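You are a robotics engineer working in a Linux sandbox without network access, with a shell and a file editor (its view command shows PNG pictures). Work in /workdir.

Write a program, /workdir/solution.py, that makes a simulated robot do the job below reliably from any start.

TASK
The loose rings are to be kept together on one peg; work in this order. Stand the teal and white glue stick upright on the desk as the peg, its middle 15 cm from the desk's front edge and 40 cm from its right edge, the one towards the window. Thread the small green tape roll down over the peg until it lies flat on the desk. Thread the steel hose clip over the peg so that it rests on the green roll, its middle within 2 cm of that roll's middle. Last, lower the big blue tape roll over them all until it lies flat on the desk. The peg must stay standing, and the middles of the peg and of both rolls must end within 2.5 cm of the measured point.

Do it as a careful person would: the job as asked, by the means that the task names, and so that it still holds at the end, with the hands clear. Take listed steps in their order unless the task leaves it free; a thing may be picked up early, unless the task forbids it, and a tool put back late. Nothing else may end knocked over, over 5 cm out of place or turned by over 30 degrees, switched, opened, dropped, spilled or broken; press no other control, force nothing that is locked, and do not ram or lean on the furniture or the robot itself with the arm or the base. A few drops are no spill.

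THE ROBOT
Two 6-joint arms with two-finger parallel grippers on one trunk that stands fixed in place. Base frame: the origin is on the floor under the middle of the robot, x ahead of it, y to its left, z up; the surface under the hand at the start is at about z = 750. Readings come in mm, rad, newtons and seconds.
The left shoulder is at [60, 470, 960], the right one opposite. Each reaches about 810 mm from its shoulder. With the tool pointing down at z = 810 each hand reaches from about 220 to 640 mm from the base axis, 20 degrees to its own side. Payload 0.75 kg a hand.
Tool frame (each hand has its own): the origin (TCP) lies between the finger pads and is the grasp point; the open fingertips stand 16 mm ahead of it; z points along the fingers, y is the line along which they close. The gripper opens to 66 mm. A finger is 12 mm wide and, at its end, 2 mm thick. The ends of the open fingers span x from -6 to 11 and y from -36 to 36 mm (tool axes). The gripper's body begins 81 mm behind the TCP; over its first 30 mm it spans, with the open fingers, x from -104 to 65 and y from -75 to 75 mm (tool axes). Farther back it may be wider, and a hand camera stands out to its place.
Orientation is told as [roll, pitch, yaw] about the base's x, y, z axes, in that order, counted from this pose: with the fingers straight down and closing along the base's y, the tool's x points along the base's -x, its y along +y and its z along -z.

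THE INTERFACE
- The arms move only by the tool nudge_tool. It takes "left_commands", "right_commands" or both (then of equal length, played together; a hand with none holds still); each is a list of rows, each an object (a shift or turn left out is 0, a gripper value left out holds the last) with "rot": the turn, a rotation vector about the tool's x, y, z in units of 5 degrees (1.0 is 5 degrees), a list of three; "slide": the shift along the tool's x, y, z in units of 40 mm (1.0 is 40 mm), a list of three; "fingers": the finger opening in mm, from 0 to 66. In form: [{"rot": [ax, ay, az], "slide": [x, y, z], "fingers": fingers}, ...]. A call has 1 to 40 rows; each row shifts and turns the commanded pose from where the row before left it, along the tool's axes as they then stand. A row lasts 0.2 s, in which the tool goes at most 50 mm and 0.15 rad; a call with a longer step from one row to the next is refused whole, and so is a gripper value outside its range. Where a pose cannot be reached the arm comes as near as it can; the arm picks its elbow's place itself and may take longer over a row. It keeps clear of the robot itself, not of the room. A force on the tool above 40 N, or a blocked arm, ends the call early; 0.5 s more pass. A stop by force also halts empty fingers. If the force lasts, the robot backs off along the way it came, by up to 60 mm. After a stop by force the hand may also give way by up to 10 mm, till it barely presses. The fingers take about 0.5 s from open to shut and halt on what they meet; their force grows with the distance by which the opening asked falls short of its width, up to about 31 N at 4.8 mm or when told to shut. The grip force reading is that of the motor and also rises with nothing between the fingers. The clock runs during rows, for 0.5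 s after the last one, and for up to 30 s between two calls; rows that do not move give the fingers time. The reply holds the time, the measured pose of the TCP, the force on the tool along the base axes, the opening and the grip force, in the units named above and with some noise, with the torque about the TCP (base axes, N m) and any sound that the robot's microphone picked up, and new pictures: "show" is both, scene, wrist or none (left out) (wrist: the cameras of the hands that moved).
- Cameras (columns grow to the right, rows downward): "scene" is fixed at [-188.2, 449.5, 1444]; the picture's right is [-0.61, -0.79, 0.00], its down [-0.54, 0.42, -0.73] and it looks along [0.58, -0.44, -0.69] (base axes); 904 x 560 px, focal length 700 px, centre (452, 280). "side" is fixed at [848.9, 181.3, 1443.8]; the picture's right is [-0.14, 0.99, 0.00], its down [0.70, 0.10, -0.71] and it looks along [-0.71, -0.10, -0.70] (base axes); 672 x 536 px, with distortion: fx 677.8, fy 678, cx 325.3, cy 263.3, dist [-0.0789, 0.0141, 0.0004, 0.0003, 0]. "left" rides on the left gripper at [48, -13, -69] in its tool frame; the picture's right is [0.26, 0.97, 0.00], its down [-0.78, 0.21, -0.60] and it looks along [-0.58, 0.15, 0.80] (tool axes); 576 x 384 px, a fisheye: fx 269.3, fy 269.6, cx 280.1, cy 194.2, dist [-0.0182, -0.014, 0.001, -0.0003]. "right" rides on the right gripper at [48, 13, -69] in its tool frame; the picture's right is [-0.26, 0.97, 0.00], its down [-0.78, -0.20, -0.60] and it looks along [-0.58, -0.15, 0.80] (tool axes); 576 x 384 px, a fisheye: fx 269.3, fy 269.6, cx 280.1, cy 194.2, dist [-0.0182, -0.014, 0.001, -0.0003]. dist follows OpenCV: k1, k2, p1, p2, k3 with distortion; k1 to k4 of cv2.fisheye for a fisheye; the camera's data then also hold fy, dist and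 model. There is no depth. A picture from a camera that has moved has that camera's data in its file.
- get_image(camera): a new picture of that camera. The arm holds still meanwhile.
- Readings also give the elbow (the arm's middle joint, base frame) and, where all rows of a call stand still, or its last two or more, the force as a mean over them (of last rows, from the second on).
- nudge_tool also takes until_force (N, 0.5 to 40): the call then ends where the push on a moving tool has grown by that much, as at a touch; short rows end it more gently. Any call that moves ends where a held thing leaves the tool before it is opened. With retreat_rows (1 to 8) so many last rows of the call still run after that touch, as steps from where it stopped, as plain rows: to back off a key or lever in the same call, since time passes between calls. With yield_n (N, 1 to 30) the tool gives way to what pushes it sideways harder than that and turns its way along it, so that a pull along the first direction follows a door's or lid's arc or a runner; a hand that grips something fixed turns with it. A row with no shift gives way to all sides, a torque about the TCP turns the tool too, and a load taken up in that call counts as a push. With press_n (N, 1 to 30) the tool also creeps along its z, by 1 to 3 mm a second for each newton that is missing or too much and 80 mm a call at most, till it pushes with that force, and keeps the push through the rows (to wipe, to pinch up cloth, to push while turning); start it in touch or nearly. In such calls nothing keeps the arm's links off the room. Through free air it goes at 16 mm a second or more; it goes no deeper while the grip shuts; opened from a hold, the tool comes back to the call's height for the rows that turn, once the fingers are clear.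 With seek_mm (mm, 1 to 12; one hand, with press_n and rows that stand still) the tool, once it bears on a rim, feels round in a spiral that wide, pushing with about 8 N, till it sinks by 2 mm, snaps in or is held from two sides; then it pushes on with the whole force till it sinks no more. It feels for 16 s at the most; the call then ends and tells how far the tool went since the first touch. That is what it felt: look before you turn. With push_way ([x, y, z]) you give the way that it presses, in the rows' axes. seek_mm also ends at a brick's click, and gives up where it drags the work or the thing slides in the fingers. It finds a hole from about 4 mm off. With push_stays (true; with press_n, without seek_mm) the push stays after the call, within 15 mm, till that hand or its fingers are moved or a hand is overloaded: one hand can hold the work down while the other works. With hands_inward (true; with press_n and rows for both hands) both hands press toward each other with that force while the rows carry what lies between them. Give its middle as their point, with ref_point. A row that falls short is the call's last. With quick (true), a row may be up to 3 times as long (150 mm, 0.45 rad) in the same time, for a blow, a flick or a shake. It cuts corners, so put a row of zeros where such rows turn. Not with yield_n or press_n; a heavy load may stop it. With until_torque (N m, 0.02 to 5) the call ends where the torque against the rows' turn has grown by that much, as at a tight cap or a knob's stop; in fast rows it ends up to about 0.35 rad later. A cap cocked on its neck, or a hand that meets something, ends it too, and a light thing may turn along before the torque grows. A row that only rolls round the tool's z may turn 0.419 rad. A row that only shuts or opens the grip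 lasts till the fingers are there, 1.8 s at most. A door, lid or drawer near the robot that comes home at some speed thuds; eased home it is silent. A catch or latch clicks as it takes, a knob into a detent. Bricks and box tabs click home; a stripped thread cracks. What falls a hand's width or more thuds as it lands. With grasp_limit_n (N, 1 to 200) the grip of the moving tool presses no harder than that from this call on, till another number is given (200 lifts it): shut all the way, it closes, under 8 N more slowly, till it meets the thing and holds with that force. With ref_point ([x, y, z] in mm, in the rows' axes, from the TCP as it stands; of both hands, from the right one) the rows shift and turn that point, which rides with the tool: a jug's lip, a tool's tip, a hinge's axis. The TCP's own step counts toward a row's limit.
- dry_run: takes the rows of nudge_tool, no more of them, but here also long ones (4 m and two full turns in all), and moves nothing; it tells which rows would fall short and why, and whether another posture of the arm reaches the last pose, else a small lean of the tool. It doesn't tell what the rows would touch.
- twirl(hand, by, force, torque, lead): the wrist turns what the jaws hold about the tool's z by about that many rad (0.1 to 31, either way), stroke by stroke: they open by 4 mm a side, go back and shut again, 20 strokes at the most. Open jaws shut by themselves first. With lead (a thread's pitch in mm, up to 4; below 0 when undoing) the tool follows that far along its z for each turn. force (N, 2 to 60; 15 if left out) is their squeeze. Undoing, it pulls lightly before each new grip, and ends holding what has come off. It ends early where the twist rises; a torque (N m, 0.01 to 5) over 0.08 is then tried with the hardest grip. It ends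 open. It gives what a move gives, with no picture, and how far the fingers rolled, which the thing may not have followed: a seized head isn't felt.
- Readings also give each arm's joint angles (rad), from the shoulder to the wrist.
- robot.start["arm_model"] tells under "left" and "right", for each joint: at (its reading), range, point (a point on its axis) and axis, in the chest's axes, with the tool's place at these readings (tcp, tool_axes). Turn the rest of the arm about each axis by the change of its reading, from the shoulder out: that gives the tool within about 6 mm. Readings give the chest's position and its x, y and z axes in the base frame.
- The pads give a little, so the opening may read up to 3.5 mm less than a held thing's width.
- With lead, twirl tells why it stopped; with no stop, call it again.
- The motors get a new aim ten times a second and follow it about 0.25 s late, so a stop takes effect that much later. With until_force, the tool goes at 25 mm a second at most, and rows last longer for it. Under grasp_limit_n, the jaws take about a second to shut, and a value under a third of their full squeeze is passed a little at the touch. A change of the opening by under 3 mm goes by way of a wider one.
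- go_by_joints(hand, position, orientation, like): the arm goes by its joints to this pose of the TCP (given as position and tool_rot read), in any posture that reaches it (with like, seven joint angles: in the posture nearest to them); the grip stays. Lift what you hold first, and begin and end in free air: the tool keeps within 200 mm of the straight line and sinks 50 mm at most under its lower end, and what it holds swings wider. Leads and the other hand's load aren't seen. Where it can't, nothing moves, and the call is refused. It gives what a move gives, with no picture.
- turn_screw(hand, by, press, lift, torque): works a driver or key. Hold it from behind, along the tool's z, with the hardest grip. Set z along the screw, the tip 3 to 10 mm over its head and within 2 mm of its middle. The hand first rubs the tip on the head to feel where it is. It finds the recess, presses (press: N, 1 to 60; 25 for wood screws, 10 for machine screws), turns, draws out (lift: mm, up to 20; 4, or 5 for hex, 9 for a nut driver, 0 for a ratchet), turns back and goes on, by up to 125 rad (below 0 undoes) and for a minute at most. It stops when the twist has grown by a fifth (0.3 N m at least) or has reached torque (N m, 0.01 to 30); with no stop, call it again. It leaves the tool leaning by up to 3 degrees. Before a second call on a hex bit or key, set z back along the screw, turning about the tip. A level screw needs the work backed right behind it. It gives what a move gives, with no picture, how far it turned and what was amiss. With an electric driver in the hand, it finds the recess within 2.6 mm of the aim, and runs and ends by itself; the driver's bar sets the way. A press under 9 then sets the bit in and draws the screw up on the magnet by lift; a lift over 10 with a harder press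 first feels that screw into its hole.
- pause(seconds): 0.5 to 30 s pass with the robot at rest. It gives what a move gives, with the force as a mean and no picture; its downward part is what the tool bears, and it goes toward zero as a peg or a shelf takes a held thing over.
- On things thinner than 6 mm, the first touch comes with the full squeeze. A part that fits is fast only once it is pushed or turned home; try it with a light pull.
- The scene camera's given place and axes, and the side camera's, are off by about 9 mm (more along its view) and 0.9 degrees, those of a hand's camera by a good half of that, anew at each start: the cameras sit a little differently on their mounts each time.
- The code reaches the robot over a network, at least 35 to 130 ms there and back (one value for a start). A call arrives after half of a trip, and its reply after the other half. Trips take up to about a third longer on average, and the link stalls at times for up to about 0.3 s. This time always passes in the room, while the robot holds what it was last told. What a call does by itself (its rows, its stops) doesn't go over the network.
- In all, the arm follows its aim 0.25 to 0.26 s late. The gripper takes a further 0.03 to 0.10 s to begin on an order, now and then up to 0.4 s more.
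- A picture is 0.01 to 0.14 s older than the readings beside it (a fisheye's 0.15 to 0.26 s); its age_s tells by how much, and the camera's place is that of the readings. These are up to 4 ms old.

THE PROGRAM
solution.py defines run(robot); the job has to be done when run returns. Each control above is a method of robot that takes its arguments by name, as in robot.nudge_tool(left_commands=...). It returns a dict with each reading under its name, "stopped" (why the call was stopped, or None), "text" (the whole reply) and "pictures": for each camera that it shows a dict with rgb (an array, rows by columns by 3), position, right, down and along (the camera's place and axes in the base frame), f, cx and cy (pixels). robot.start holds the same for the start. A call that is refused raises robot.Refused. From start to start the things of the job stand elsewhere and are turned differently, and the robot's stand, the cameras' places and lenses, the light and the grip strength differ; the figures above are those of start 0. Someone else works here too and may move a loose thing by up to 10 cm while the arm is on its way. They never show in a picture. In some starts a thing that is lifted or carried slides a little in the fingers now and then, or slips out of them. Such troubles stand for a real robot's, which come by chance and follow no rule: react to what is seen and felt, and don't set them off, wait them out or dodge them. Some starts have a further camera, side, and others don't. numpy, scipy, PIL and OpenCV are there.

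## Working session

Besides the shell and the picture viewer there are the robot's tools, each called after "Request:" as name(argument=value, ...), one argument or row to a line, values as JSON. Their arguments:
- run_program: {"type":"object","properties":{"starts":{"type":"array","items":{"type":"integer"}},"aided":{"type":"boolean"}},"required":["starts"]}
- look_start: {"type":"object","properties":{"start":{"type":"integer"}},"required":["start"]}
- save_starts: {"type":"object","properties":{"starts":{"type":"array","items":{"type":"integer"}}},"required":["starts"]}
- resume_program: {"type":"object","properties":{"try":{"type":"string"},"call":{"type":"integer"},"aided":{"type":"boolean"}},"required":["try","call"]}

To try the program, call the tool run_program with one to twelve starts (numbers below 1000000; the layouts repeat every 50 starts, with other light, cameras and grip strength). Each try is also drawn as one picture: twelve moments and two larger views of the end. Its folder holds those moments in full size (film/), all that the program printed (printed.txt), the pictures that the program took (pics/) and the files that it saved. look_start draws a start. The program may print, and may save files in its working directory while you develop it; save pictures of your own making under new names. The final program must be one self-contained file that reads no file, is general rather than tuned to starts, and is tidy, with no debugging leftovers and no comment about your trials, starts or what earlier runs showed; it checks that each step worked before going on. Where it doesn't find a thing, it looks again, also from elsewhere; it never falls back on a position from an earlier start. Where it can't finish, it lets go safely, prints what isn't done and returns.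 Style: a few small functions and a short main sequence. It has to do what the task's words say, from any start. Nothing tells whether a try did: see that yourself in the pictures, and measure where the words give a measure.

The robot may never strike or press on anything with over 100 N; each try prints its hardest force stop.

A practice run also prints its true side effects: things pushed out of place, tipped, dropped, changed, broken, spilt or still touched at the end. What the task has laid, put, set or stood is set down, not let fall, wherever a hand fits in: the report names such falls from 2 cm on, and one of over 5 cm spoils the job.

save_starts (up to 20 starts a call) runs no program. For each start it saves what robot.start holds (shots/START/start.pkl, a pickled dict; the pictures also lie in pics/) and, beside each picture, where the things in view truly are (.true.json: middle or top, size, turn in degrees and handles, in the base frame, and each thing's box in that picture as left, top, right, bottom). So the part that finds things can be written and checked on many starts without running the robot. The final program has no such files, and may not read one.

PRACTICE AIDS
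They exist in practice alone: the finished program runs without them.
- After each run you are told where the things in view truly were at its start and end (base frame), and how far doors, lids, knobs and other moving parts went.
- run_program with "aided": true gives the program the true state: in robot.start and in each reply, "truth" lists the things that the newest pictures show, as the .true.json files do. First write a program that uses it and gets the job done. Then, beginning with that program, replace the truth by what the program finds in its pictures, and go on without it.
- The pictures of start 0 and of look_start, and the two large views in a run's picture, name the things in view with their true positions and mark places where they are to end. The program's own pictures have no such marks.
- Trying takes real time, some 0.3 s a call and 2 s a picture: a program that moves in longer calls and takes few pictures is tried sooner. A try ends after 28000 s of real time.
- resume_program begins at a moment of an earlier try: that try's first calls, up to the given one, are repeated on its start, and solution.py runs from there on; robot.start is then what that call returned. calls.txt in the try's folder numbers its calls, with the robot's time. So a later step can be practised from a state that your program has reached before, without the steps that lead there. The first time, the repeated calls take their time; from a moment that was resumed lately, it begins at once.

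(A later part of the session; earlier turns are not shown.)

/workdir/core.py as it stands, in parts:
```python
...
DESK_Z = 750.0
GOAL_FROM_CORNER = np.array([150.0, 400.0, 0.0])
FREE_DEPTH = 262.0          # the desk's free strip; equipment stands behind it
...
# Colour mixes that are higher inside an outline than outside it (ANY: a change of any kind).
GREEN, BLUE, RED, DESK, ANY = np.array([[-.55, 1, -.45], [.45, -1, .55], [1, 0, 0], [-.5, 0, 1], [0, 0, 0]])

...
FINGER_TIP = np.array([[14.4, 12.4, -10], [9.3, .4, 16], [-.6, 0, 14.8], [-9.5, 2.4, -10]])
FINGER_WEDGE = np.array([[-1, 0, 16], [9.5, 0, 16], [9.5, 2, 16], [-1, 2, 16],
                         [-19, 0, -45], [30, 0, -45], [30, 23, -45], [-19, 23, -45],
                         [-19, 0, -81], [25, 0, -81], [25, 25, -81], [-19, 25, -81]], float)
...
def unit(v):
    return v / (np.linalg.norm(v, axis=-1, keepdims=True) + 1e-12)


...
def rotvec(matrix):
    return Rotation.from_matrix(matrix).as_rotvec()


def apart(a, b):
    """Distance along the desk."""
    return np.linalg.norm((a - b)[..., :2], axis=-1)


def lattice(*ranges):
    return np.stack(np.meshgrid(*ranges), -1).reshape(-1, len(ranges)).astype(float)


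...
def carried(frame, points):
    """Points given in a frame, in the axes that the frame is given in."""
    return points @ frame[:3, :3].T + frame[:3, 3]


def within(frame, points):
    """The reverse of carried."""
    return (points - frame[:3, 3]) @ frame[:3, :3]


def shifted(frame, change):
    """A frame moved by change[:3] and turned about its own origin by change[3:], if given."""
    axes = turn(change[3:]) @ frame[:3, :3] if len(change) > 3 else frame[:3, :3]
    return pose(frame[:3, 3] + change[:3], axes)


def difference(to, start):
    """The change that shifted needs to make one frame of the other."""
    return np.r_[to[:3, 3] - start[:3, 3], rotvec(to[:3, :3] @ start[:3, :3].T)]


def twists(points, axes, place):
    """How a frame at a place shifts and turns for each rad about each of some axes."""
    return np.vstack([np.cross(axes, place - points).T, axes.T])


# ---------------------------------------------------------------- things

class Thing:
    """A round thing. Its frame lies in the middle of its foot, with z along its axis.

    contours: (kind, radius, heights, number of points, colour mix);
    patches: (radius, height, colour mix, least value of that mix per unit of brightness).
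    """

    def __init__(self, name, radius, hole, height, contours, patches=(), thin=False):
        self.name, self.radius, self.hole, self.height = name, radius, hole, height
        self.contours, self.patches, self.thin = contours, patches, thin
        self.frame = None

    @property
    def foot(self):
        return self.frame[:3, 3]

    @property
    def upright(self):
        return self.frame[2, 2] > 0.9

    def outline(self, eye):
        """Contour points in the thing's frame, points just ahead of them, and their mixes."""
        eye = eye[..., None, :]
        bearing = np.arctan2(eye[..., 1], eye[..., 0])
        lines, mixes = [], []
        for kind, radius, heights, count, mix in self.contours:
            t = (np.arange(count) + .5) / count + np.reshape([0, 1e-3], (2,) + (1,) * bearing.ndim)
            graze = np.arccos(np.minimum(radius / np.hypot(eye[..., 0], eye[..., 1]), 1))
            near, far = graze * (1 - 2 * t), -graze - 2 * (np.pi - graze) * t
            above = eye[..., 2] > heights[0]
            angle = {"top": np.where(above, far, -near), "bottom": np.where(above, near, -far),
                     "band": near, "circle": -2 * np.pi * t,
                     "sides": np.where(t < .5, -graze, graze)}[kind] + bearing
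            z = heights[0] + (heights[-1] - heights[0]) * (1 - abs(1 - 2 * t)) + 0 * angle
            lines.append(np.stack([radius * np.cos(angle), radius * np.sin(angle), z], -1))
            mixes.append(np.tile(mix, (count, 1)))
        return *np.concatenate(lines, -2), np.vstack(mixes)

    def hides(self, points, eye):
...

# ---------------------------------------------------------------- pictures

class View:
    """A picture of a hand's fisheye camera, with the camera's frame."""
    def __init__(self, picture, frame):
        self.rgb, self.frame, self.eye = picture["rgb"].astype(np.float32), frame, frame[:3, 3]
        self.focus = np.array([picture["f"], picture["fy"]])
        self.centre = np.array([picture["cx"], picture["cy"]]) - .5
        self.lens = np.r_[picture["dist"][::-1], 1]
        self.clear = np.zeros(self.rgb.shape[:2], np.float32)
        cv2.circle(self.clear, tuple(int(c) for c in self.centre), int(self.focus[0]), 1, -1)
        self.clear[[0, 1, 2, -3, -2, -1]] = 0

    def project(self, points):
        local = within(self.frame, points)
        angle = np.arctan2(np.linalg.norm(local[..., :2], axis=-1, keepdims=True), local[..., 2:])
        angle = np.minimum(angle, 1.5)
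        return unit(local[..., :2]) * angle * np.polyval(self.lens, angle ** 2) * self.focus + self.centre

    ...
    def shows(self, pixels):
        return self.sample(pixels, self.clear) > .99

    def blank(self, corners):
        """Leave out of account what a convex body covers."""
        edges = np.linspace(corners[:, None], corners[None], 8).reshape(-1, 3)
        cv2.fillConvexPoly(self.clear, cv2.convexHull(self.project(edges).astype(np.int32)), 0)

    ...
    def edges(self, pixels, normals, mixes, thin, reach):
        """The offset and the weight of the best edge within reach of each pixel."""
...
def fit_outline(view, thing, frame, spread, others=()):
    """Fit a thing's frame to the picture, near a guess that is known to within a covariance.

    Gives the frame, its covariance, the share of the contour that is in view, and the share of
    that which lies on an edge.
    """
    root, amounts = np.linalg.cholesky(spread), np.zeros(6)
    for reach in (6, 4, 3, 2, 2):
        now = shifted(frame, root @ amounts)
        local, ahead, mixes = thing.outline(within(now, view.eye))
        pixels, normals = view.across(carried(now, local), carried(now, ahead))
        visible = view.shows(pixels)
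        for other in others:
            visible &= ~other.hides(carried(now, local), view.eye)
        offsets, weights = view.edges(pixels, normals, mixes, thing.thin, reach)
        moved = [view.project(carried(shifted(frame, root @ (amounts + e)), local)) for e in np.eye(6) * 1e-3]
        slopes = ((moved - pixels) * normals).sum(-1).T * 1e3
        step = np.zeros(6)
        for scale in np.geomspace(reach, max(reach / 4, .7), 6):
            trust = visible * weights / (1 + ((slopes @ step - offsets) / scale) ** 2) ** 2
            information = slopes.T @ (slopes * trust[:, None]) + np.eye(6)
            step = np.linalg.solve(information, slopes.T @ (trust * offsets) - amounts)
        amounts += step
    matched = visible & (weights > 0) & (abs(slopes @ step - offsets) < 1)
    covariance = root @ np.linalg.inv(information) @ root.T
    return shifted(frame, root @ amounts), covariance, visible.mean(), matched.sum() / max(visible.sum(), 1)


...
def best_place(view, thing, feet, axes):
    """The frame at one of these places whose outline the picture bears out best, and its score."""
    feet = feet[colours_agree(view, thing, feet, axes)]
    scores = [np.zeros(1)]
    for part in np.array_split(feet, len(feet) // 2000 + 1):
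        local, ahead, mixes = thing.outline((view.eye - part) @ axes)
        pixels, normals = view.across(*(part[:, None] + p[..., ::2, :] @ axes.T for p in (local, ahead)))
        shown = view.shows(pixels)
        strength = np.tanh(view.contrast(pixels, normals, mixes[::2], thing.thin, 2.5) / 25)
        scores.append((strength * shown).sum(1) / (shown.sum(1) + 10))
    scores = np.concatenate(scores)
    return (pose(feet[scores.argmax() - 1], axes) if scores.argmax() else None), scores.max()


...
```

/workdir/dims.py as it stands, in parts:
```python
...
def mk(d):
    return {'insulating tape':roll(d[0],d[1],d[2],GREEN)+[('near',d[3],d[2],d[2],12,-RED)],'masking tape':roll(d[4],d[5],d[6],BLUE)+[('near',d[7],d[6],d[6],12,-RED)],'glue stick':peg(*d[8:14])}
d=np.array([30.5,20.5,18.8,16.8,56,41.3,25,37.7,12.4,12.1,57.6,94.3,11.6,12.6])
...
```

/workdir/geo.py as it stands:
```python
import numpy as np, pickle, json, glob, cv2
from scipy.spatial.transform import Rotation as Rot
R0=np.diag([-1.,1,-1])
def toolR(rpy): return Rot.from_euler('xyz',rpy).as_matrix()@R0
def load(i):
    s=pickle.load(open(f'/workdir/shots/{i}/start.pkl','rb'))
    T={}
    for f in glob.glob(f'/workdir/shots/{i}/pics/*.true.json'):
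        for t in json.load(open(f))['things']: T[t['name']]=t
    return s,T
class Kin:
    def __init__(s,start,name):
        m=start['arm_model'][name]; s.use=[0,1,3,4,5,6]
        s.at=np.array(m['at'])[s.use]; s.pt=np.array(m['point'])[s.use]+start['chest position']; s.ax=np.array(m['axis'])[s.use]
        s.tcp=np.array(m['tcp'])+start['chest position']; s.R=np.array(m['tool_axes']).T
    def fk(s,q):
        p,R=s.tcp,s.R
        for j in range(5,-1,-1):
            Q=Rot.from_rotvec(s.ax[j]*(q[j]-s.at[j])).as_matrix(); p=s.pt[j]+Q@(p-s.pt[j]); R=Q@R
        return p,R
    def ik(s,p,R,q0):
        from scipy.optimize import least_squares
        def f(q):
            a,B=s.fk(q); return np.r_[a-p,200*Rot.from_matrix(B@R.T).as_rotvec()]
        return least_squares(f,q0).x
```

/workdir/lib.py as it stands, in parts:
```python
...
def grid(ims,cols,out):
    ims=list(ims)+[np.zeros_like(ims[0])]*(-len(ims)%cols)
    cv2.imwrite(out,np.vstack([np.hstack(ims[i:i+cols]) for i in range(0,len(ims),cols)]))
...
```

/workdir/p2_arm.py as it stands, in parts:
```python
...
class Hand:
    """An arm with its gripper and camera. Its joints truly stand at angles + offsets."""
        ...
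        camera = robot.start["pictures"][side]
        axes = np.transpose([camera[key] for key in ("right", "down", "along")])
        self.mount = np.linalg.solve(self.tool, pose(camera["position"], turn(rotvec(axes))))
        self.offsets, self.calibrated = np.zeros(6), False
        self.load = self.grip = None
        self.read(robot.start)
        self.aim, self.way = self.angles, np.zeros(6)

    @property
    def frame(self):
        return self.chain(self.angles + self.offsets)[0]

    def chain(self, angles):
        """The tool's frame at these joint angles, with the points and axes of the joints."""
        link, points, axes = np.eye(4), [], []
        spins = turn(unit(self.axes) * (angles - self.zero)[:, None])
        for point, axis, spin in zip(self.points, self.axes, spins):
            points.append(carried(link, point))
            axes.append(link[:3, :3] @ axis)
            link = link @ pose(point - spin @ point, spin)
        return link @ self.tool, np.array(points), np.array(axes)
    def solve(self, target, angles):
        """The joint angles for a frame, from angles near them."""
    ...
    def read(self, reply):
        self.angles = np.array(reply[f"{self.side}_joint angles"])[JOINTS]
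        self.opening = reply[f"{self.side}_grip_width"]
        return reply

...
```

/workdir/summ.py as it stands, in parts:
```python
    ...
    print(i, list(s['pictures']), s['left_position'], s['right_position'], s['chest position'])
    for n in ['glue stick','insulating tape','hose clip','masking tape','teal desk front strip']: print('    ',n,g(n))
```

View /workdir/tmp/a.png

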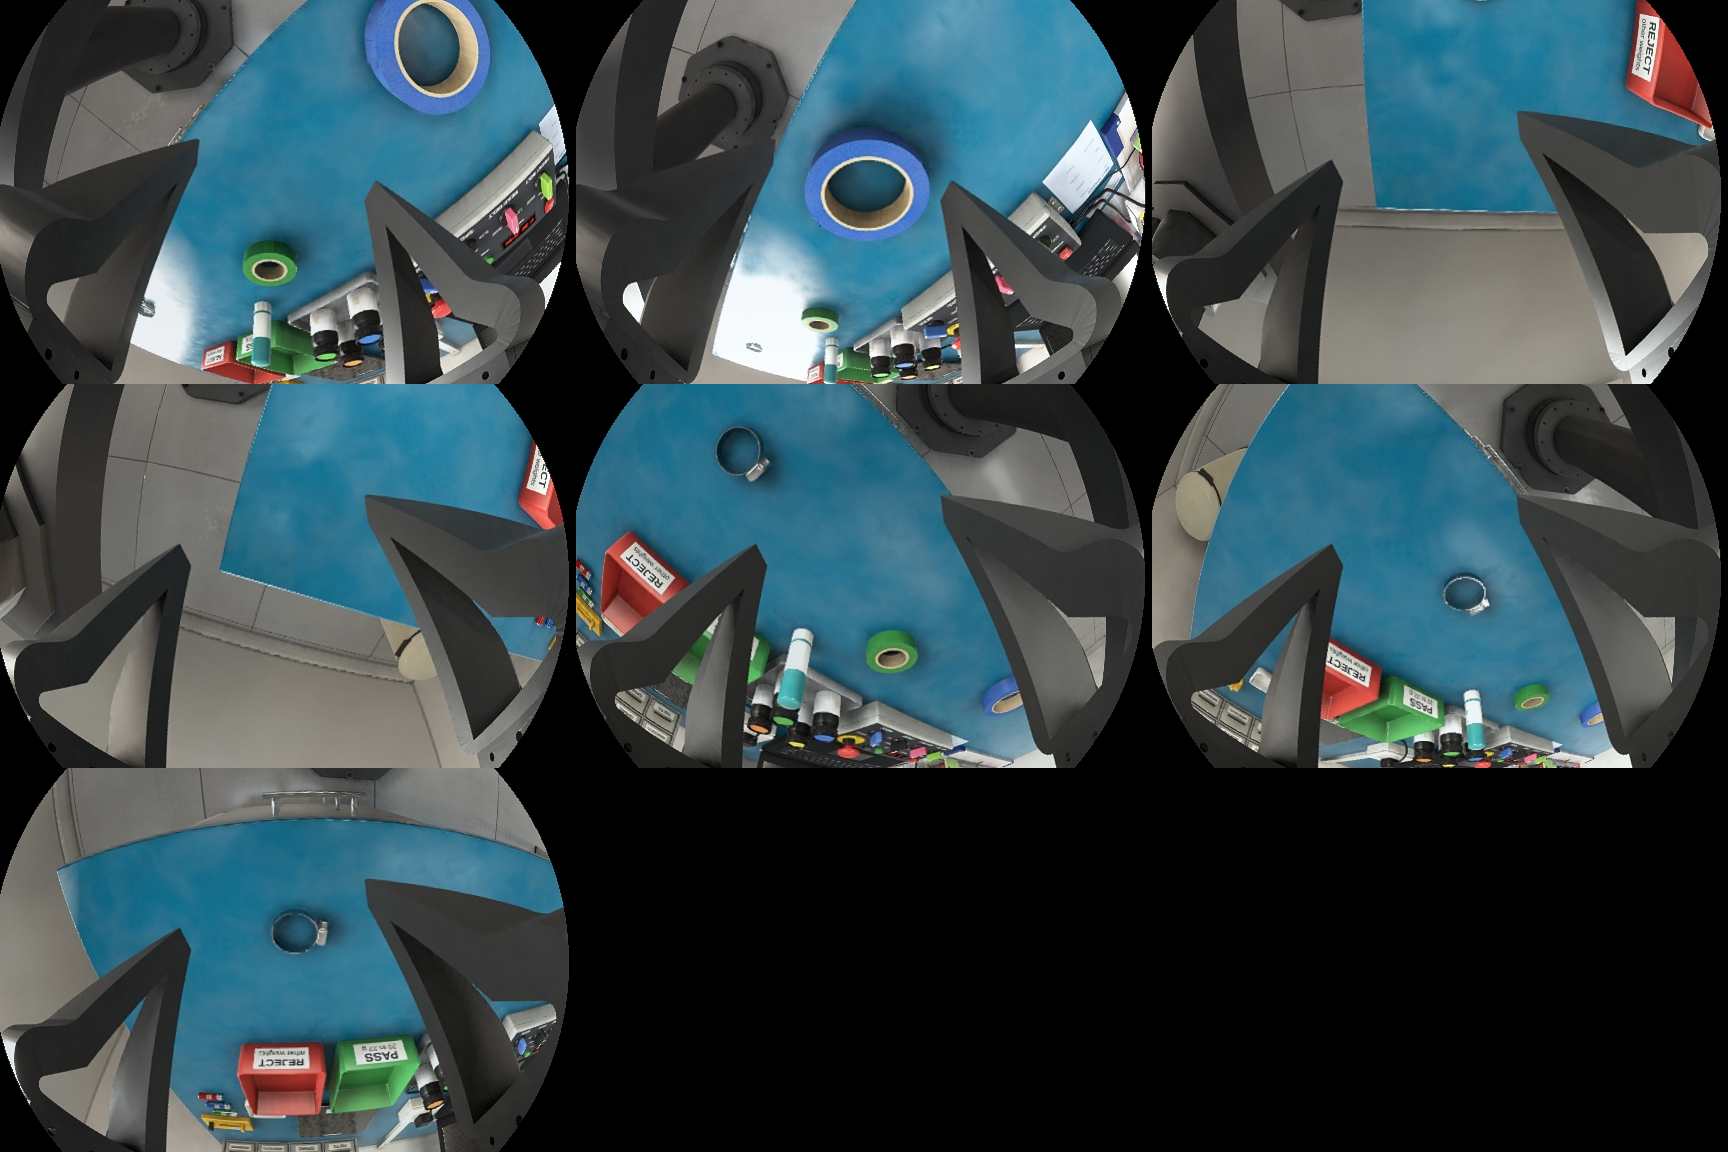

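```bash
cd /workdir && python3 - <<'E'
s=open('p1_vision.py').read()
a=s.index("# ---------------------------------------------------------------- things"); b=s.index("# ---------------------------------------------------------------- pictures")
s=s[:a]+'''# ---------------------------------------------------------------- things

class Shape:
    """Something with an outline to fit; thin ones show as a bright line instead of an edge."""
    patches, thin, tolerance = (), False, 2.5
    frame = None

    @property
    def foot(self):
        return self.frame[:3, 3]


class Desk(Shape):
    """The desk's top. Its frame lies in the front right corner, with x to the back."""
    name, tolerance = "desk", 10

    def outline(self, eye):
        front, right = np.arange(10, 700, 10.0)[:, None], np.arange(10, 300, 6.0)[:, None]
        points = np.vstack([front * [0, 1, 0], right * [1, 0, 0]])
        ahead = np.vstack([(front + .1) * [0, 1, 0], (right - .1) * [1, 0, 0]])
        return points, ahead, np.tile(DESK, (len(points), 1))


class Fingers(Shape):
    """The two fingertips at an opening, in the tool's frame."""

    def __init__(self, opening):
        self.tip = FINGER_TIP + [0, opening / 2, 0]

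    def outline(self, eye):
        lines = [(np.linspace(a, b, count + 4)[2:-2] * [1, side, 1], side * unit(a - b) * [1, side, 1])
                 for a, b, count in zip(self.tip, self.tip[1:], (24, 10, 24)) for side in (1, -1)]
        points = np.vstack([line for line, _ in lines])
        return points, np.vstack([line + way / 10 for line, way in lines]), np.tile(DARK, (len(points), 1))


class Thing(Shape):
    """A round thing. Its frame lies in the middle of its foot, with z along its axis.

    contours: (kind, radius, heights, number of points, colour mix);
    patches: (radius, height, colour mix, least value of that mix per unit of brightness).
    """

    def __init__(self, name, radius, hole, height, contours, patches=()):
        self.name, self.radius, self.hole, self.height = name, radius, hole, height
        self.contours, self.patches = contours, patches

    @property
    def upright(self):
        return self.frame[2, 2] > 0.9

    def outline(self, eye):
        """Contour points in the thing's frame, points just ahead of them, and their mixes."""
        eye = eye[..., None, :]
        bearing = np.arctan2(eye[..., 1], eye[..., 0])
        lines, mixes = [], []
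        for kind, radius, heights, count, mix in self.contours:
            t = (np.arange(count) + .5) / count + np.reshape([0, 1e-3], (2,) + (1,) * bearing.ndim)
            graze = np.arccos(np.minimum(radius / np.hypot(eye[..., 0], eye[..., 1]), 1))
            near, far = graze * (1 - 2 * t), -graze - 2 * (np.pi - graze) * t
            above = eye[..., 2] > heights[0]
            angle = {"top": np.where(above, far, -near), "bottom": np.where(above, near, -far),
                     "band": near, "circle": -2 * np.pi * t,
                     "sides": np.where(t < .5, -graze, graze)}[kind] + bearing
            z = heights[0] + (heights[-1] - heights[0]) * (1 - abs(1 - 2 * t)) + 0 * angle
            lines.append(np.stack([radius * np.cos(angle), radius * np.sin(angle), z], -1))
            mixes.append(np.tile(mix, (count, 1)))
        return *np.concatenate(lines, -2), np.vstack(mixes)

    def hides(self, points, eye):
        """Which points this thing hides from the eye."""
        way = points[:, None] + unit(eye - points)[:, None] * np.arange(3, 170, 2.5)[:, None]
        local = within(self.frame, way)
        radius = np.hypot(local[..., 0], local[..., 1])
        return ((radius > self.hole - 1) & (radius < self.radius + 1)
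                & (abs(local[..., 2] - self.height / 2) < self.height / 2 + 1)).any(1)


def tape_roll(name, radius, core, hole, height, mix, tint):
    contours = [("bottom", radius, [0], 24, mix), ("top", radius, [height], 24, mix),
                ("sides", radius, [2, height - 2], 6, mix), ("circle", core, [height], 36, RED),
                ("band", hole, [height], 12, -RED)]
    return Thing(name, radius, hole, height, contours, [((radius + core) / 2, height, mix, tint)])


def glue_stick():
    contours = [("bottom", 12.6, [0], 8, ANY), ("sides", 12.45, [3, 56], 28, ANY),
                ("sides", 12.1, [60, 90], 16, ANY), ("band", 12.1, [57.8], 12, -RED),
                ("top", 11.65, [94.5], 10, ANY)]
    patches = [(5, 78, [-1, 1, 0], .15), (5, 78, [0, 1, -1], -.26), (5, 25, [1, 0, -1], -.4)]
    return Thing("glue stick", 12.5, 0, 97, contours, patches)


def hose_clip():
    clip = Thing("hose clip", 21.2, 20, 10, [("circle", 20.6, [10], 48, RED)])
    clip.thin = True
    return clip


'''+s[b:]
s=s.replace("GREEN, BLUE, RED, DESK, ANY = np.array([[-.55, 1, -.45], [.45, -1, .55], [1, 0, 0], [-.5, 0, 1], [0, 0, 0]])",
"GREEN, BLUE, RED = np.array([[-.55, 1, -.45], [.45, -1, .55], [1, 0, 0]])\nDESK, DARK, ANY = np.array([[-.8, 0, 1], [0, 0, -1], [0, 0, 0]])")
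s=s.replace('''        self.rgb, self.frame, self.eye = picture["rgb"].astype(np.float32), frame, frame[:3, 3]''','''        self.rgb, self.frame = picture["rgb"].astype(np.float32), frame''')
s=s.replace('''    def project(self, points):''','''    @property
    def eye(self):
        return self.frame[:3, 3]

    def project(self, points):''')
s=s.replace("for reach in (6, 4, 3, 2, 2):","for reach in np.geomspace(2.5 * thing.tolerance, 2, 5).round():")
s=s.replace("thing.thin, 2.5) / 25)","thing.thin, thing.tolerance) / 25)")
s=s.replace("[-19, 0, -45], [30, 0, -45], [30, 23, -45], [-19, 23, -45],","[-16, 0, -45], [27, 0, -45], [27, 22, -45], [-16, 22, -45],")
open('p1_vision.py','w').write(s)
E
cat >> p2_arm.py <<'E'

    def view(self):
        """A new picture, without what the fingers cover. Calibrates the camera's mount on them once."""
        rows = {f"{self.side}_commands": [{"slide": [0, 0, 0]}]}
        view = View(self.read(self.robot.nudge_tool(**rows, show="wrist"))["pictures"][self.side], self.mount)
        if not self.calibrated:
            self.calibrate(view)
        for side in (1, -1):
            wedge = (FINGER_WEDGE + [0, self.opening / 2, 0]) * [1, side, 1]
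            view.blank(wedge[:8])
            view.blank(wedge[4:])
        view.frame = self.frame @ self.mount
        return view

    def calibrate(self, view):
        fingers, across = Fingers(self.opening), np.arange(-16, 16.1, 1.25)
        guess, _ = best_place(view, fingers, lattice(across, across, across[::2]) @ self.mount[:3, :3].T, np.eye(3))
        frame, _, _, matched = fit_outline(view, fingers, guess, np.diag([25, 25, 25, 1e-9, 1e-9, 1e-9]))
        if matched > .7:
            self.calibrated, self.mount = True, np.linalg.solve(frame, self.mount)
            view.frame = self.mount
E
cat > t_cal.py <<'E'
from core import *
import core,pickle
np.set_printoptions(precision=2,suppress=True,linewidth=200)
class Rb:
    def nudge_tool(s,**k): return s.r
f0=core.fit_outline
def spy(*a):
    r=f0(*a); print('   %.2f'%r[3],r[0][:3,3],end=''); return r
core.fit_outline=spy
L=pickle.load(open('runs/010_start6/log.pkl','rb')); rb=Rb(); rb.start=L[0][1]
for h,r in L[1:]:
    H=Hand(rb,h); rb.r=r; H.view(); print(h)
FV,FX=pickle.load(open('fing2.pkl','rb')); print(FX[6,'left'],FX[6,'right'])
E
cat p1_vision.py p2_arm.py > core.py; time python3 t_cal.py
```

```text
   0.97 [-2.98  3.19 -2.16]left
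   0.88 [-3.01  3.22 -2.15]left
   0.71 [ 4.57 -0.82 -2.14]right
   0.72 [ 4.58 -0.82 -2.13]right
   0.70 [ 4.58 -0.82 -2.14]right
   0.72 [ 4.27 -0.76 -3.97]right
   0.71 [ 4.28 -0.76 -3.99]right
[-3.05  3.28 -2.04 -0.   -0.    0.  ] [ 4.39 -0.8  -1.97  0.    0.   -0.  ]
real	0m4.037s
user	0m4.031s
sys	0m0.398s
```

```bash
cd /workdir && cat > t_cal.py <<'E'
from core import *
import core,pickle
from lib import grid
np.set_printoptions(precision=2,suppress=True,linewidth=200)
class Rb:
    def nudge_tool(s,**k): return s.r
f0=core.fit_outline; ims=[]
def spy(view,thing,*a):
    r=f0(view,thing,*a); print('   %.2f'%r[3],r[0][:3,3],end='')
    p,ah,m=thing.outline(None); px,n=view.across(carried(r[0],p),carried(r[0],ah)); off,w=view.edges(px,n,m,False,2)
    im=cv2.resize(np.clip(view.rgb[80:280,100:450,::-1]*1.5,0,255).astype(np.uint8),None,fx=2.5,fy=2.5,interpolation=cv2.INTER_CUBIC)
    for q,o,ww in zip(px,off,w): cv2.circle(im,tuple(((q-[100,80]+.5)*2.5-.5).round().astype(int)),1,(0,255,255) if abs(o)<1 and ww>0 else (0,0,255),-1)
    ims.append(im); return r
core.fit_outline=spy
L=pickle.load(open('runs/010_start6/log.pkl','rb')); rb=Rb(); rb.start=L[0][1]
for h,r in [L[i] for i in (1,3,5,7)]:
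    H=Hand(rb,h); rb.r=r; H.view(); print(h,H.opening)
grid(ims,2,'tmp/a.png')
E
python3 t_cal.py
```

```text
   0.97 [-2.98  3.19 -2.16]left 66.0
   0.71 [ 4.57 -0.82 -2.14]right 66.2
   0.70 [ 4.58 -0.82 -2.14]right 66.2
   0.71 [ 4.28 -0.76 -3.99]right 66.2
```

View /workdir/tmp/a.png

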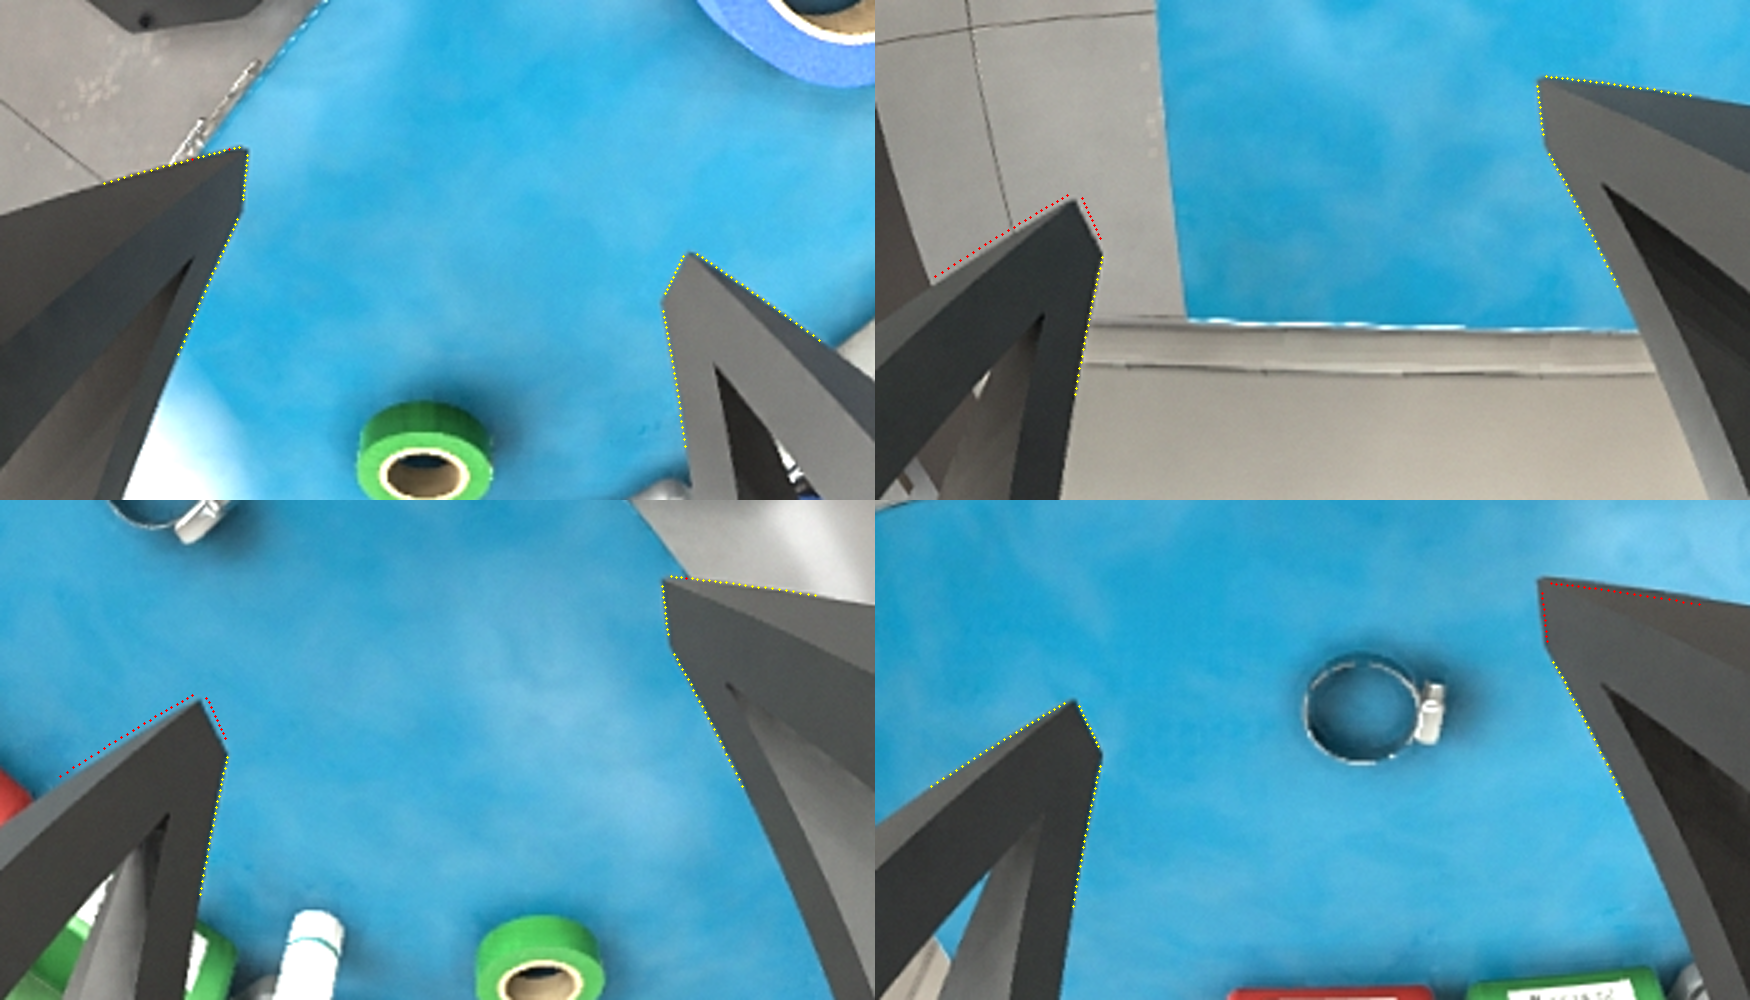

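```bash
cd /workdir && sed -i 's/np.diag(\[25, 25, 25, 1e-9, 1e-9, 1e-9\])/np.diag([5, 5, 5, .008, .008, .008]) ** 2/' p2_arm.py && cat p1_vision.py p2_arm.py > core.py && cat > t_cal2.py <<'E'
from core import *
import core,pickle
from geo import load
np.set_printoptions(precision=2,suppress=True,linewidth=200)
class Rb:
    def nudge_tool(s,**k): return s.r
f0=core.fit_outline; R=[]
def spy(view,thing,*a):
    r=f0(view,thing,*a); R.append(np.r_[r[3],r[0][:3,3],np.degrees(rotvec(r[0][:3,:3]))]); return r
core.fit_outline=spy
L=pickle.load(open('runs/010_start6/log.pkl','rb')); rb=Rb(); rb.start=L[0][1]
for h,r in L[1:]:
    H=Hand(rb,h); rb.r=r; H.view(); print(h,R[-1])
R.clear()
for i in range(40):
    rb.r=rb.start=load(i)[0]
    for h in('left','right'): Hand(rb,h).view()
R=np.array(R); print(np.sort(R[:,0])); print(R.mean(0),R.std(0))
E
python3 t_cal2.py
```

```text
left [ 1.   -2.95  3.25 -2.21  0.08 -0.15  0.14]
left [ 0.88 -2.99  3.25 -2.16  0.   -0.18  0.1 ]
right [ 1.    4.53 -1.01 -3.29  0.19  0.04 -0.66]
right [ 1.    4.53 -1.01 -3.28  0.2   0.05 -0.66]
right [ 0.98  4.53 -1.02 -3.29  0.18  0.04 -0.68]
right [ 0.98  4.52 -1.01 -3.29  0.2  -0.   -0.66]
right [ 1.    4.53 -1.02 -3.3   0.19  0.05 -0.67]
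[0.63 0.72 0.79 0.82 0.83 0.84 0.85 0.87 0.88 0.89 0.89 0.89 0.89 0.89 0.9  0.91 0.91 0.91 0.92 0.92 0.92 0.92 0.92 0.93 0.93 0.93 0.93 0.94 0.94 0.94 0.94 0.94 0.94 0.94 0.95 0.95 0.95 0.95 0.96
 0.96 0.96 0.96 0.96 0.97 0.97 0.97 0.97 0.97 0.97 0.97 0.97 0.97 0.97 0.97 0.97 0.97 0.98 0.98 0.98 0.98 0.98 0.98 0.99 0.99 0.99 0.99 0.99 0.99 0.99 0.99 1.   1.   1.   1.   1.   1.   1.   1.
 1.   1.  ]
[ 0.94  0.04  0.24 -0.88 -0.02  0.03  0.02] [0.06 4.69 3.65 4.88 0.2  0.17 0.38]
```

```bash
cd /workdir && sed -i 's/if matched > .7:/if matched > .85:/' p2_arm.py && cat > p3_world.py <<'E'


# ---------------------------------------------------------------- what is known

OFFSET_SPREAD = [.02, .02, .02, .05, .05, .05]
SIGHT_RANGE = 340


class World:
    """The desk, the things and the arms' joint offsets, with one covariance for them all."""

    def __init__(self, robot):
        self.hands = self.left, self.right = Hand(robot, "left"), Hand(robot, "right")
        self.desk, self.peg, self.clip = Desk(), glue_stick(), hose_clip()
        self.green = tape_roll("green tape roll", 30.5, 20.6, 16.7, 18.75, GREEN, .2)
        self.blue = tape_roll("blue tape roll", 56, 41.5, 37.5, 24.9, BLUE, .03)
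        self.things = [self.peg, self.green, self.clip, self.blue]
        owners = [*self.hands, self.desk, *self.things]
        self.slots = {owner: slice(6 * k, 6 * k + 6) for k, owner in enumerate(owners)}
        self.covariance = np.zeros((6 * len(owners),) * 2)
        self.looked_at = {hand: hand.angles for hand in self.hands}
        for hand in self.hands:
            self.loosen(hand, OFFSET_SPREAD)

    @property
    def goal(self):
        return carried(self.desk.frame, GOAL_FROM_CORNER)

    def others(self, thing):
        return [other for other in self.things if other is not thing and other.frame is not None]

    def loosen(self, owner, spread):
        self.covariance[self.slots[owner], self.slots[owner]] += np.diag(np.square(spread))

    def put(self, thing, frame, doubt):
        """Forget where a thing was; it is now at a frame, give or take a doubt along the desk."""
        self.covariance[self.slots[thing]] = self.covariance[:, self.slots[thing]] = 0
        self.loosen(thing, [doubt, doubt, .3, .003, .003, .02 if thing is self.desk else .2])
        thing.frame = frame

    def sight(self, hand, view, thing):
        """Fit a thing where it is believed to be and learn from that. None if it is out of view."""
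        _, points, axes = hand.chain(hand.angles + hand.offsets)
        slopes = np.zeros((6, len(self.covariance)))
        slopes[:, self.slots[thing]], slopes[:, self.slots[hand]] = np.eye(6), -twists(points, axes, thing.foot)
        ray = np.r_[thing.foot - view.eye, 0, 0, 0] * .008
        spread = slopes @ self.covariance @ slopes.T + np.diag([.5, .5, .5, .008, .008, .008]) ** 2 + np.outer(ray, ray)
        frame, left, visible, matched = fit_outline(view, thing, thing.frame, spread, self.others(thing))
        if visible < .35:
            return None
        if matched < .6:
            return False
        gain = self.covariance @ slopes.T @ np.linalg.inv(spread)
        change = gain @ difference(frame, thing.frame)
        self.covariance -= gain @ (spread - left) @ gain.T
        for owner, slot in self.slots.items():
            if owner in self.hands:
                owner.offsets = owner.offsets + change[slot]
            elif owner.frame is not None:
                owner.frame = shifted(owner.frame, change[slot])
        view.frame = hand.frame @ hand.mount
        return True

    def places(self, view, thing):
        """Where a thing might stand in a picture."""
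        reach = np.arange(-SIGHT_RANGE, SIGHT_RANGE, 8 if thing is self.desk else 2)
        feet = lattice(reach, reach, [DESK_Z]) + view.eye * [1, 1, 0]
        feet = feet[view.shows(view.project(feet)) & (np.linalg.norm(feet - view.eye, axis=1) < SIGHT_RANGE)]
        if thing is self.desk:
            return feet
        depth = within(self.desk.frame, feet)[:, 0]
        feet = feet[(depth > -10) & (depth < FREE_DEPTH + 20)]
        for other in self.others(thing):
            feet = feet[apart(feet, other.foot) > other.radius + thing.radius - 8]
        return feet

    def search(self, hand, view, thing):
        """Look for a thing anywhere in the picture."""
        frame, score = best_place(view, thing, self.places(view, thing), np.eye(3))
        if score < .2:
            return False
        before = thing.frame, self.covariance.copy()
        self.put(thing, frame, 25)
        if self.sight(hand, view, thing):
            return True
        thing.frame, self.covariance = before
        return False

    def look(self, hand, *wanted):
        """Take a picture and fit the things in it; search it for wanted ones that are not in their places."""
        view, seen = hand.view(), []
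        if not hand.calibrated:
            return seen
        self.loosen(hand, .001 + .006 * abs(hand.angles - self.looked_at[hand]))
        self.looked_at[hand] = hand.angles
        for thing in self.others(hand.load) + [self.desk] * (self.desk in wanted and self.desk.frame is not None):
            self.loosen(thing, [.2, .2, 0, 0, 0, 0])
            if np.linalg.norm(thing.foot - view.eye) < SIGHT_RANGE and self.sight(hand, view, thing):
                seen.append(thing)
        return seen + [thing for thing in wanted if thing not in seen and self.search(hand, view, thing)]
E
cat > spy.py <<'E'
# development helpers: log every fit, draw overlays
import pickle as _pk, time as _time
np.set_printoptions(precision=1,suppress=True,linewidth=200)
TRUE={'glue stick':'glue stick','green tape roll':'insulating tape','hose clip':'hose clip','blue tape roll':'masking tape'}
class SPY: lines=[]; image=None; truth={}; images=[]; n=0; reply=None; log=[]; echo=False
def say(*a):
    SPY.lines.append(' '.join(str(x) for x in a))
    if SPY.echo: print(SPY.lines[-1])
def true_foot(thing):
    if thing.name=='desk':
        t=SPY.truth.get('teal desk front strip'); return None if t is None else np.array([t['top'][0]-135,t['top'][1]-870,750])
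    t=SPY.truth.get(TRUE.get(thing.name))
    if t is None: return None
    c=np.array([*t['centre'][:2],t['foot_top_z'][0]]) if 'foot_top_z' in t else np.array(t['centre'])
    if thing.name=='hose clip': a=np.radians(t['yaw']); c=c+3.7*np.array([-np.sin(a),np.cos(a),0])
    return c
_fit,_best,_view,_look=fit_outline,best_place,Hand.view,World.look
def fit_outline(view,thing,frame,spread,others=()):
    r=_fit(view,thing,frame,spread,others); name=getattr(thing,'name','fingers')
    if r[2]>.1:
        d=difference(r[0],frame); say('    fit %-6s vis %.2f match %.2f'%(name[:6],r[2],r[3]),'shift',d[:3],np.degrees(d[3:]))
        p,ah,m=thing.outline(within(r[0],view.eye)); px,n=view.across(carried(r[0],p),carried(r[0],ah)); off,w=view.edges(px,n,m,thing.thin,2)
        if SPY.image is None: SPY.image=cv2.resize(view.rgb[...,::-1].astype(np.uint8),None,fx=2,fy=2,interpolation=cv2.INTER_CUBIC)
        ok=view.shows(px)
        for o in others: ok&=~o.hides(carried(r[0],p),view.eye)
        for q,o,ww in zip(px[ok],off[ok],w[ok]): cv2.circle(SPY.image,tuple(((q+.5)*2-.5).round().astype(int).tolist()),1,(0,255,255) if abs(o)<1 and ww>0 else (0,0,255),-1)
    return r
def best_place(view,thing,feet,axes):
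    t=_time.process_time(); r=_best(view,thing,feet,axes)
    if r[1]>0: say('    best %-6s %.2f'%(getattr(thing,'name','fingers')[:6],r[1]),None if r[0] is None else r[0][:3,3],len(feet),'%.1fs'%(_time.process_time()-t))
    return r
def view(s):
    v=_view(s)
    if SPY.image is None: SPY.image=cv2.resize(v.rgb[...,::-1].astype(np.uint8),None,fx=2,fy=2,interpolation=cv2.INTER_CUBIC)
    return v
def look(s,hand,*wanted):
    SPY.n+=1; SPY.image=None; say('look',SPY.n,hand.side,hand.frame[:3,3],[w.name[:5] for w in wanted])
    seen=_look(s,hand,*wanted); out=[]
    for t in seen:
        c=true_foot(t); out.append('%s %s'%(t.name[:5],t.foot if c is None else 'err'+str(t.foot-c)))
    say('    seen','; '.join(out),'| offsets',np.degrees(hand.offsets))
    cv2.putText(SPY.image,str(SPY.n),(10,40),0,1.3,(255,255,255),2); SPY.images.append(cv2.imencode('.jpg',SPY.image,[1,90])[1])
    return seen
Hand.view,World.look=view,look
def note(reply):
    SPY.truth.update({t['name']:t for t in reply.get('truth',[])}); return reply
E
cat > t_world.py <<'E'
import sys; sys.path.insert(0,'.')
from core import *
import core,pickle
from geo import load
from lib import grid
class Rb:
    def nudge_tool(s,**k): return note(s.r)
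L=pickle.load(open(sys.argv[1]+'/log.pkl','rb')); rb=Rb(); rb.start=L[0][1]; SPY.echo=True
SPY.truth.update(load(int(sys.argv[1].split('start')[1]))[1])
W=World(rb)
for i in (3,4,5,6,7,1,2):
    h,rb.r=L[i]; H=getattr(W,h); H.read(rb.r)
    W.look(H,*([W.desk] if i in(3,4) else [t for t in (W.blue,W.green,W.peg,W.clip) if t.frame is None]))
    print('    goal',W.goal if W.desk.frame is not None else None)
grid([cv2.resize(cv2.imdecode(b,1),None,fx=.6,fy=.6,interpolation=cv2.INTER_AREA) for b in SPY.images],3,'tmp/a.png')
E
cat p1_vision.py p2_arm.py p3_world.py spy.py > core.py; time python3 t_world.py runs/010_start6
```

```text
look 1 right [ 361.75 -299.22  930.31] ['desk']
    best finger 0.82 [ 4.82 -1.05 -4.22] 8788 0.5s
    fit finger vis 1.00 match 1.00 shift [-0.29  0.04  0.92] [ 0.19  0.04 -0.66]
    best desk   0.74 [ 295.75 -465.91  750.  ] 1387 0.1s
    fit desk   vis 0.48 match 1.00 shift [ 0.33  4.66 -1.24] [ 0.52 -0.64 -2.  ]
    seen desk err[-3.62  4.47 -0.  ] | offsets [ 0.23  0.09  0.1  -0.17  0.61 -1.44]
    goal [447.96 -66.12 750.  ]
look 2 right [ 337.1  -379.29  899.78] ['desk']
    fit desk   vis 0.42 match 1.00 shift [ 0.7  -0.49 -0.01] [ 0.29 -0.05 -0.28]
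    seen desk err[-2.9   2.28  0.  ] | offsets [ 0.28  0.14  0.1  -0.5   0.64 -1.39]
    goal [448.86 -68.38 750.01]
look 3 right [ 339.21 -132.8   897.72] ['blue ', 'green', 'glue ', 'hose ']
    best blue t 0.01 [ 558.18 -219.81  750.  ] 19797 0.1s
    best green  0.77 [456.18  48.19 750.  ] 19797 1.1s
    fit green  vis 1.00 match 1.00 shift [0.89 1.89 0.09] [ 0.14 -0.01  0.12]
    best glue s 0.77 [526.15 -33.82 750.  ] 19274 0.3s
    fit glue s vis 1.00 match 0.92 shift [-3.95 -3.68  0.81] [-0.19 -0.12 -0.12]
    best hose c 0.33 [ 394.32 -216.02  750.  ] 18598 0.7s
    fit hose c vis 1.00 match 0.98 shift [ 0.88  1.04 -0.5 ] [0.13 0.08 0.13]
    seen green err[-5.21 -4.4  -0.01]; glue  err[-4.6  -3.1   0.01]; hose  err[-5.3  -2.46 -0.01] | offsets [ 0.25  0.17  0.11 -0.47  0.66 -1.43]
    goal [448.72 -68.32 749.99]
look 4 right [ 334.75 -331.74  897.24] ['blue ']
    fit hose c vis 1.00 match 0.94 shift [ 0.51 -1.49  0.72] [ 0.2  -0.13 -0.43]
    seen hose  err[-5.98 -3.54 -0.01] | offsets [ 0.33  0.04  0.25 -0.47  0.72 -1.44]
    goal [447.77 -68.61 749.98]
look 5 right [ 316.52 -222.91  899.31] ['blue ']
    fit hose c vis 1.00 match 0.90 shift [-0.85  0.23 -0.47] [ 0.09  0.05 -0.07]
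    seen hose  err[-5.86 -3.86 -0.01] | offsets [ 0.25 -0.    0.22 -0.54  0.74 -1.41]
    goal [447.65 -68.95 749.98]
look 6 left [339.96 199.6  896.67] ['blue ']
    best finger 0.85 [-3.27  3.71 -1.18] 8788 0.4s
    fit finger vis 1.00 match 1.00 shift [ 0.31 -0.46 -1.02] [ 0.08 -0.15  0.14]
    fit green  vis 1.00 match 0.97 shift [8.59 4.63 6.22] [-0.63 -0.8   1.12]
    best blue t 0.75 [383.54 320.14 750.  ] 16669 0.1s
    fit blue t vis 0.78 match 0.95 shift [ 1.36  0.51 -1.98] [-0.34 -0.06  1.15]
    seen green err[-8.58 -3.16 -0.01]; blue  err[-5.24 -3.17 -0.  ] | offsets [ 0.58  0.28 -0.04 -0.05  0.95 -1.  ]
    goal [446.31 -67.15 749.99]
look 7 left [336.24 396.8  898.47] []
    fit blue t vis 1.00 match 0.97 shift [ 0.32 -0.1  -0.  ] [-0.09  0.23  0.91]
    seen blue  err[-4.53 -3.15 -0.01] | offsets [ 0.61  0.25  0.   -0.15  0.83 -1.07]
    goal [446.42 -67.27 749.99]/workdir/core.py:145: RuntimeWarning: divide by zero encountered in divide
  graze = np.arccos(np.minimum(radius / np.hypot(eye[..., 0], eye[..., 1]), 1))

real	0m5.245s
user	0m5.859s
sys	0m0.413s
```

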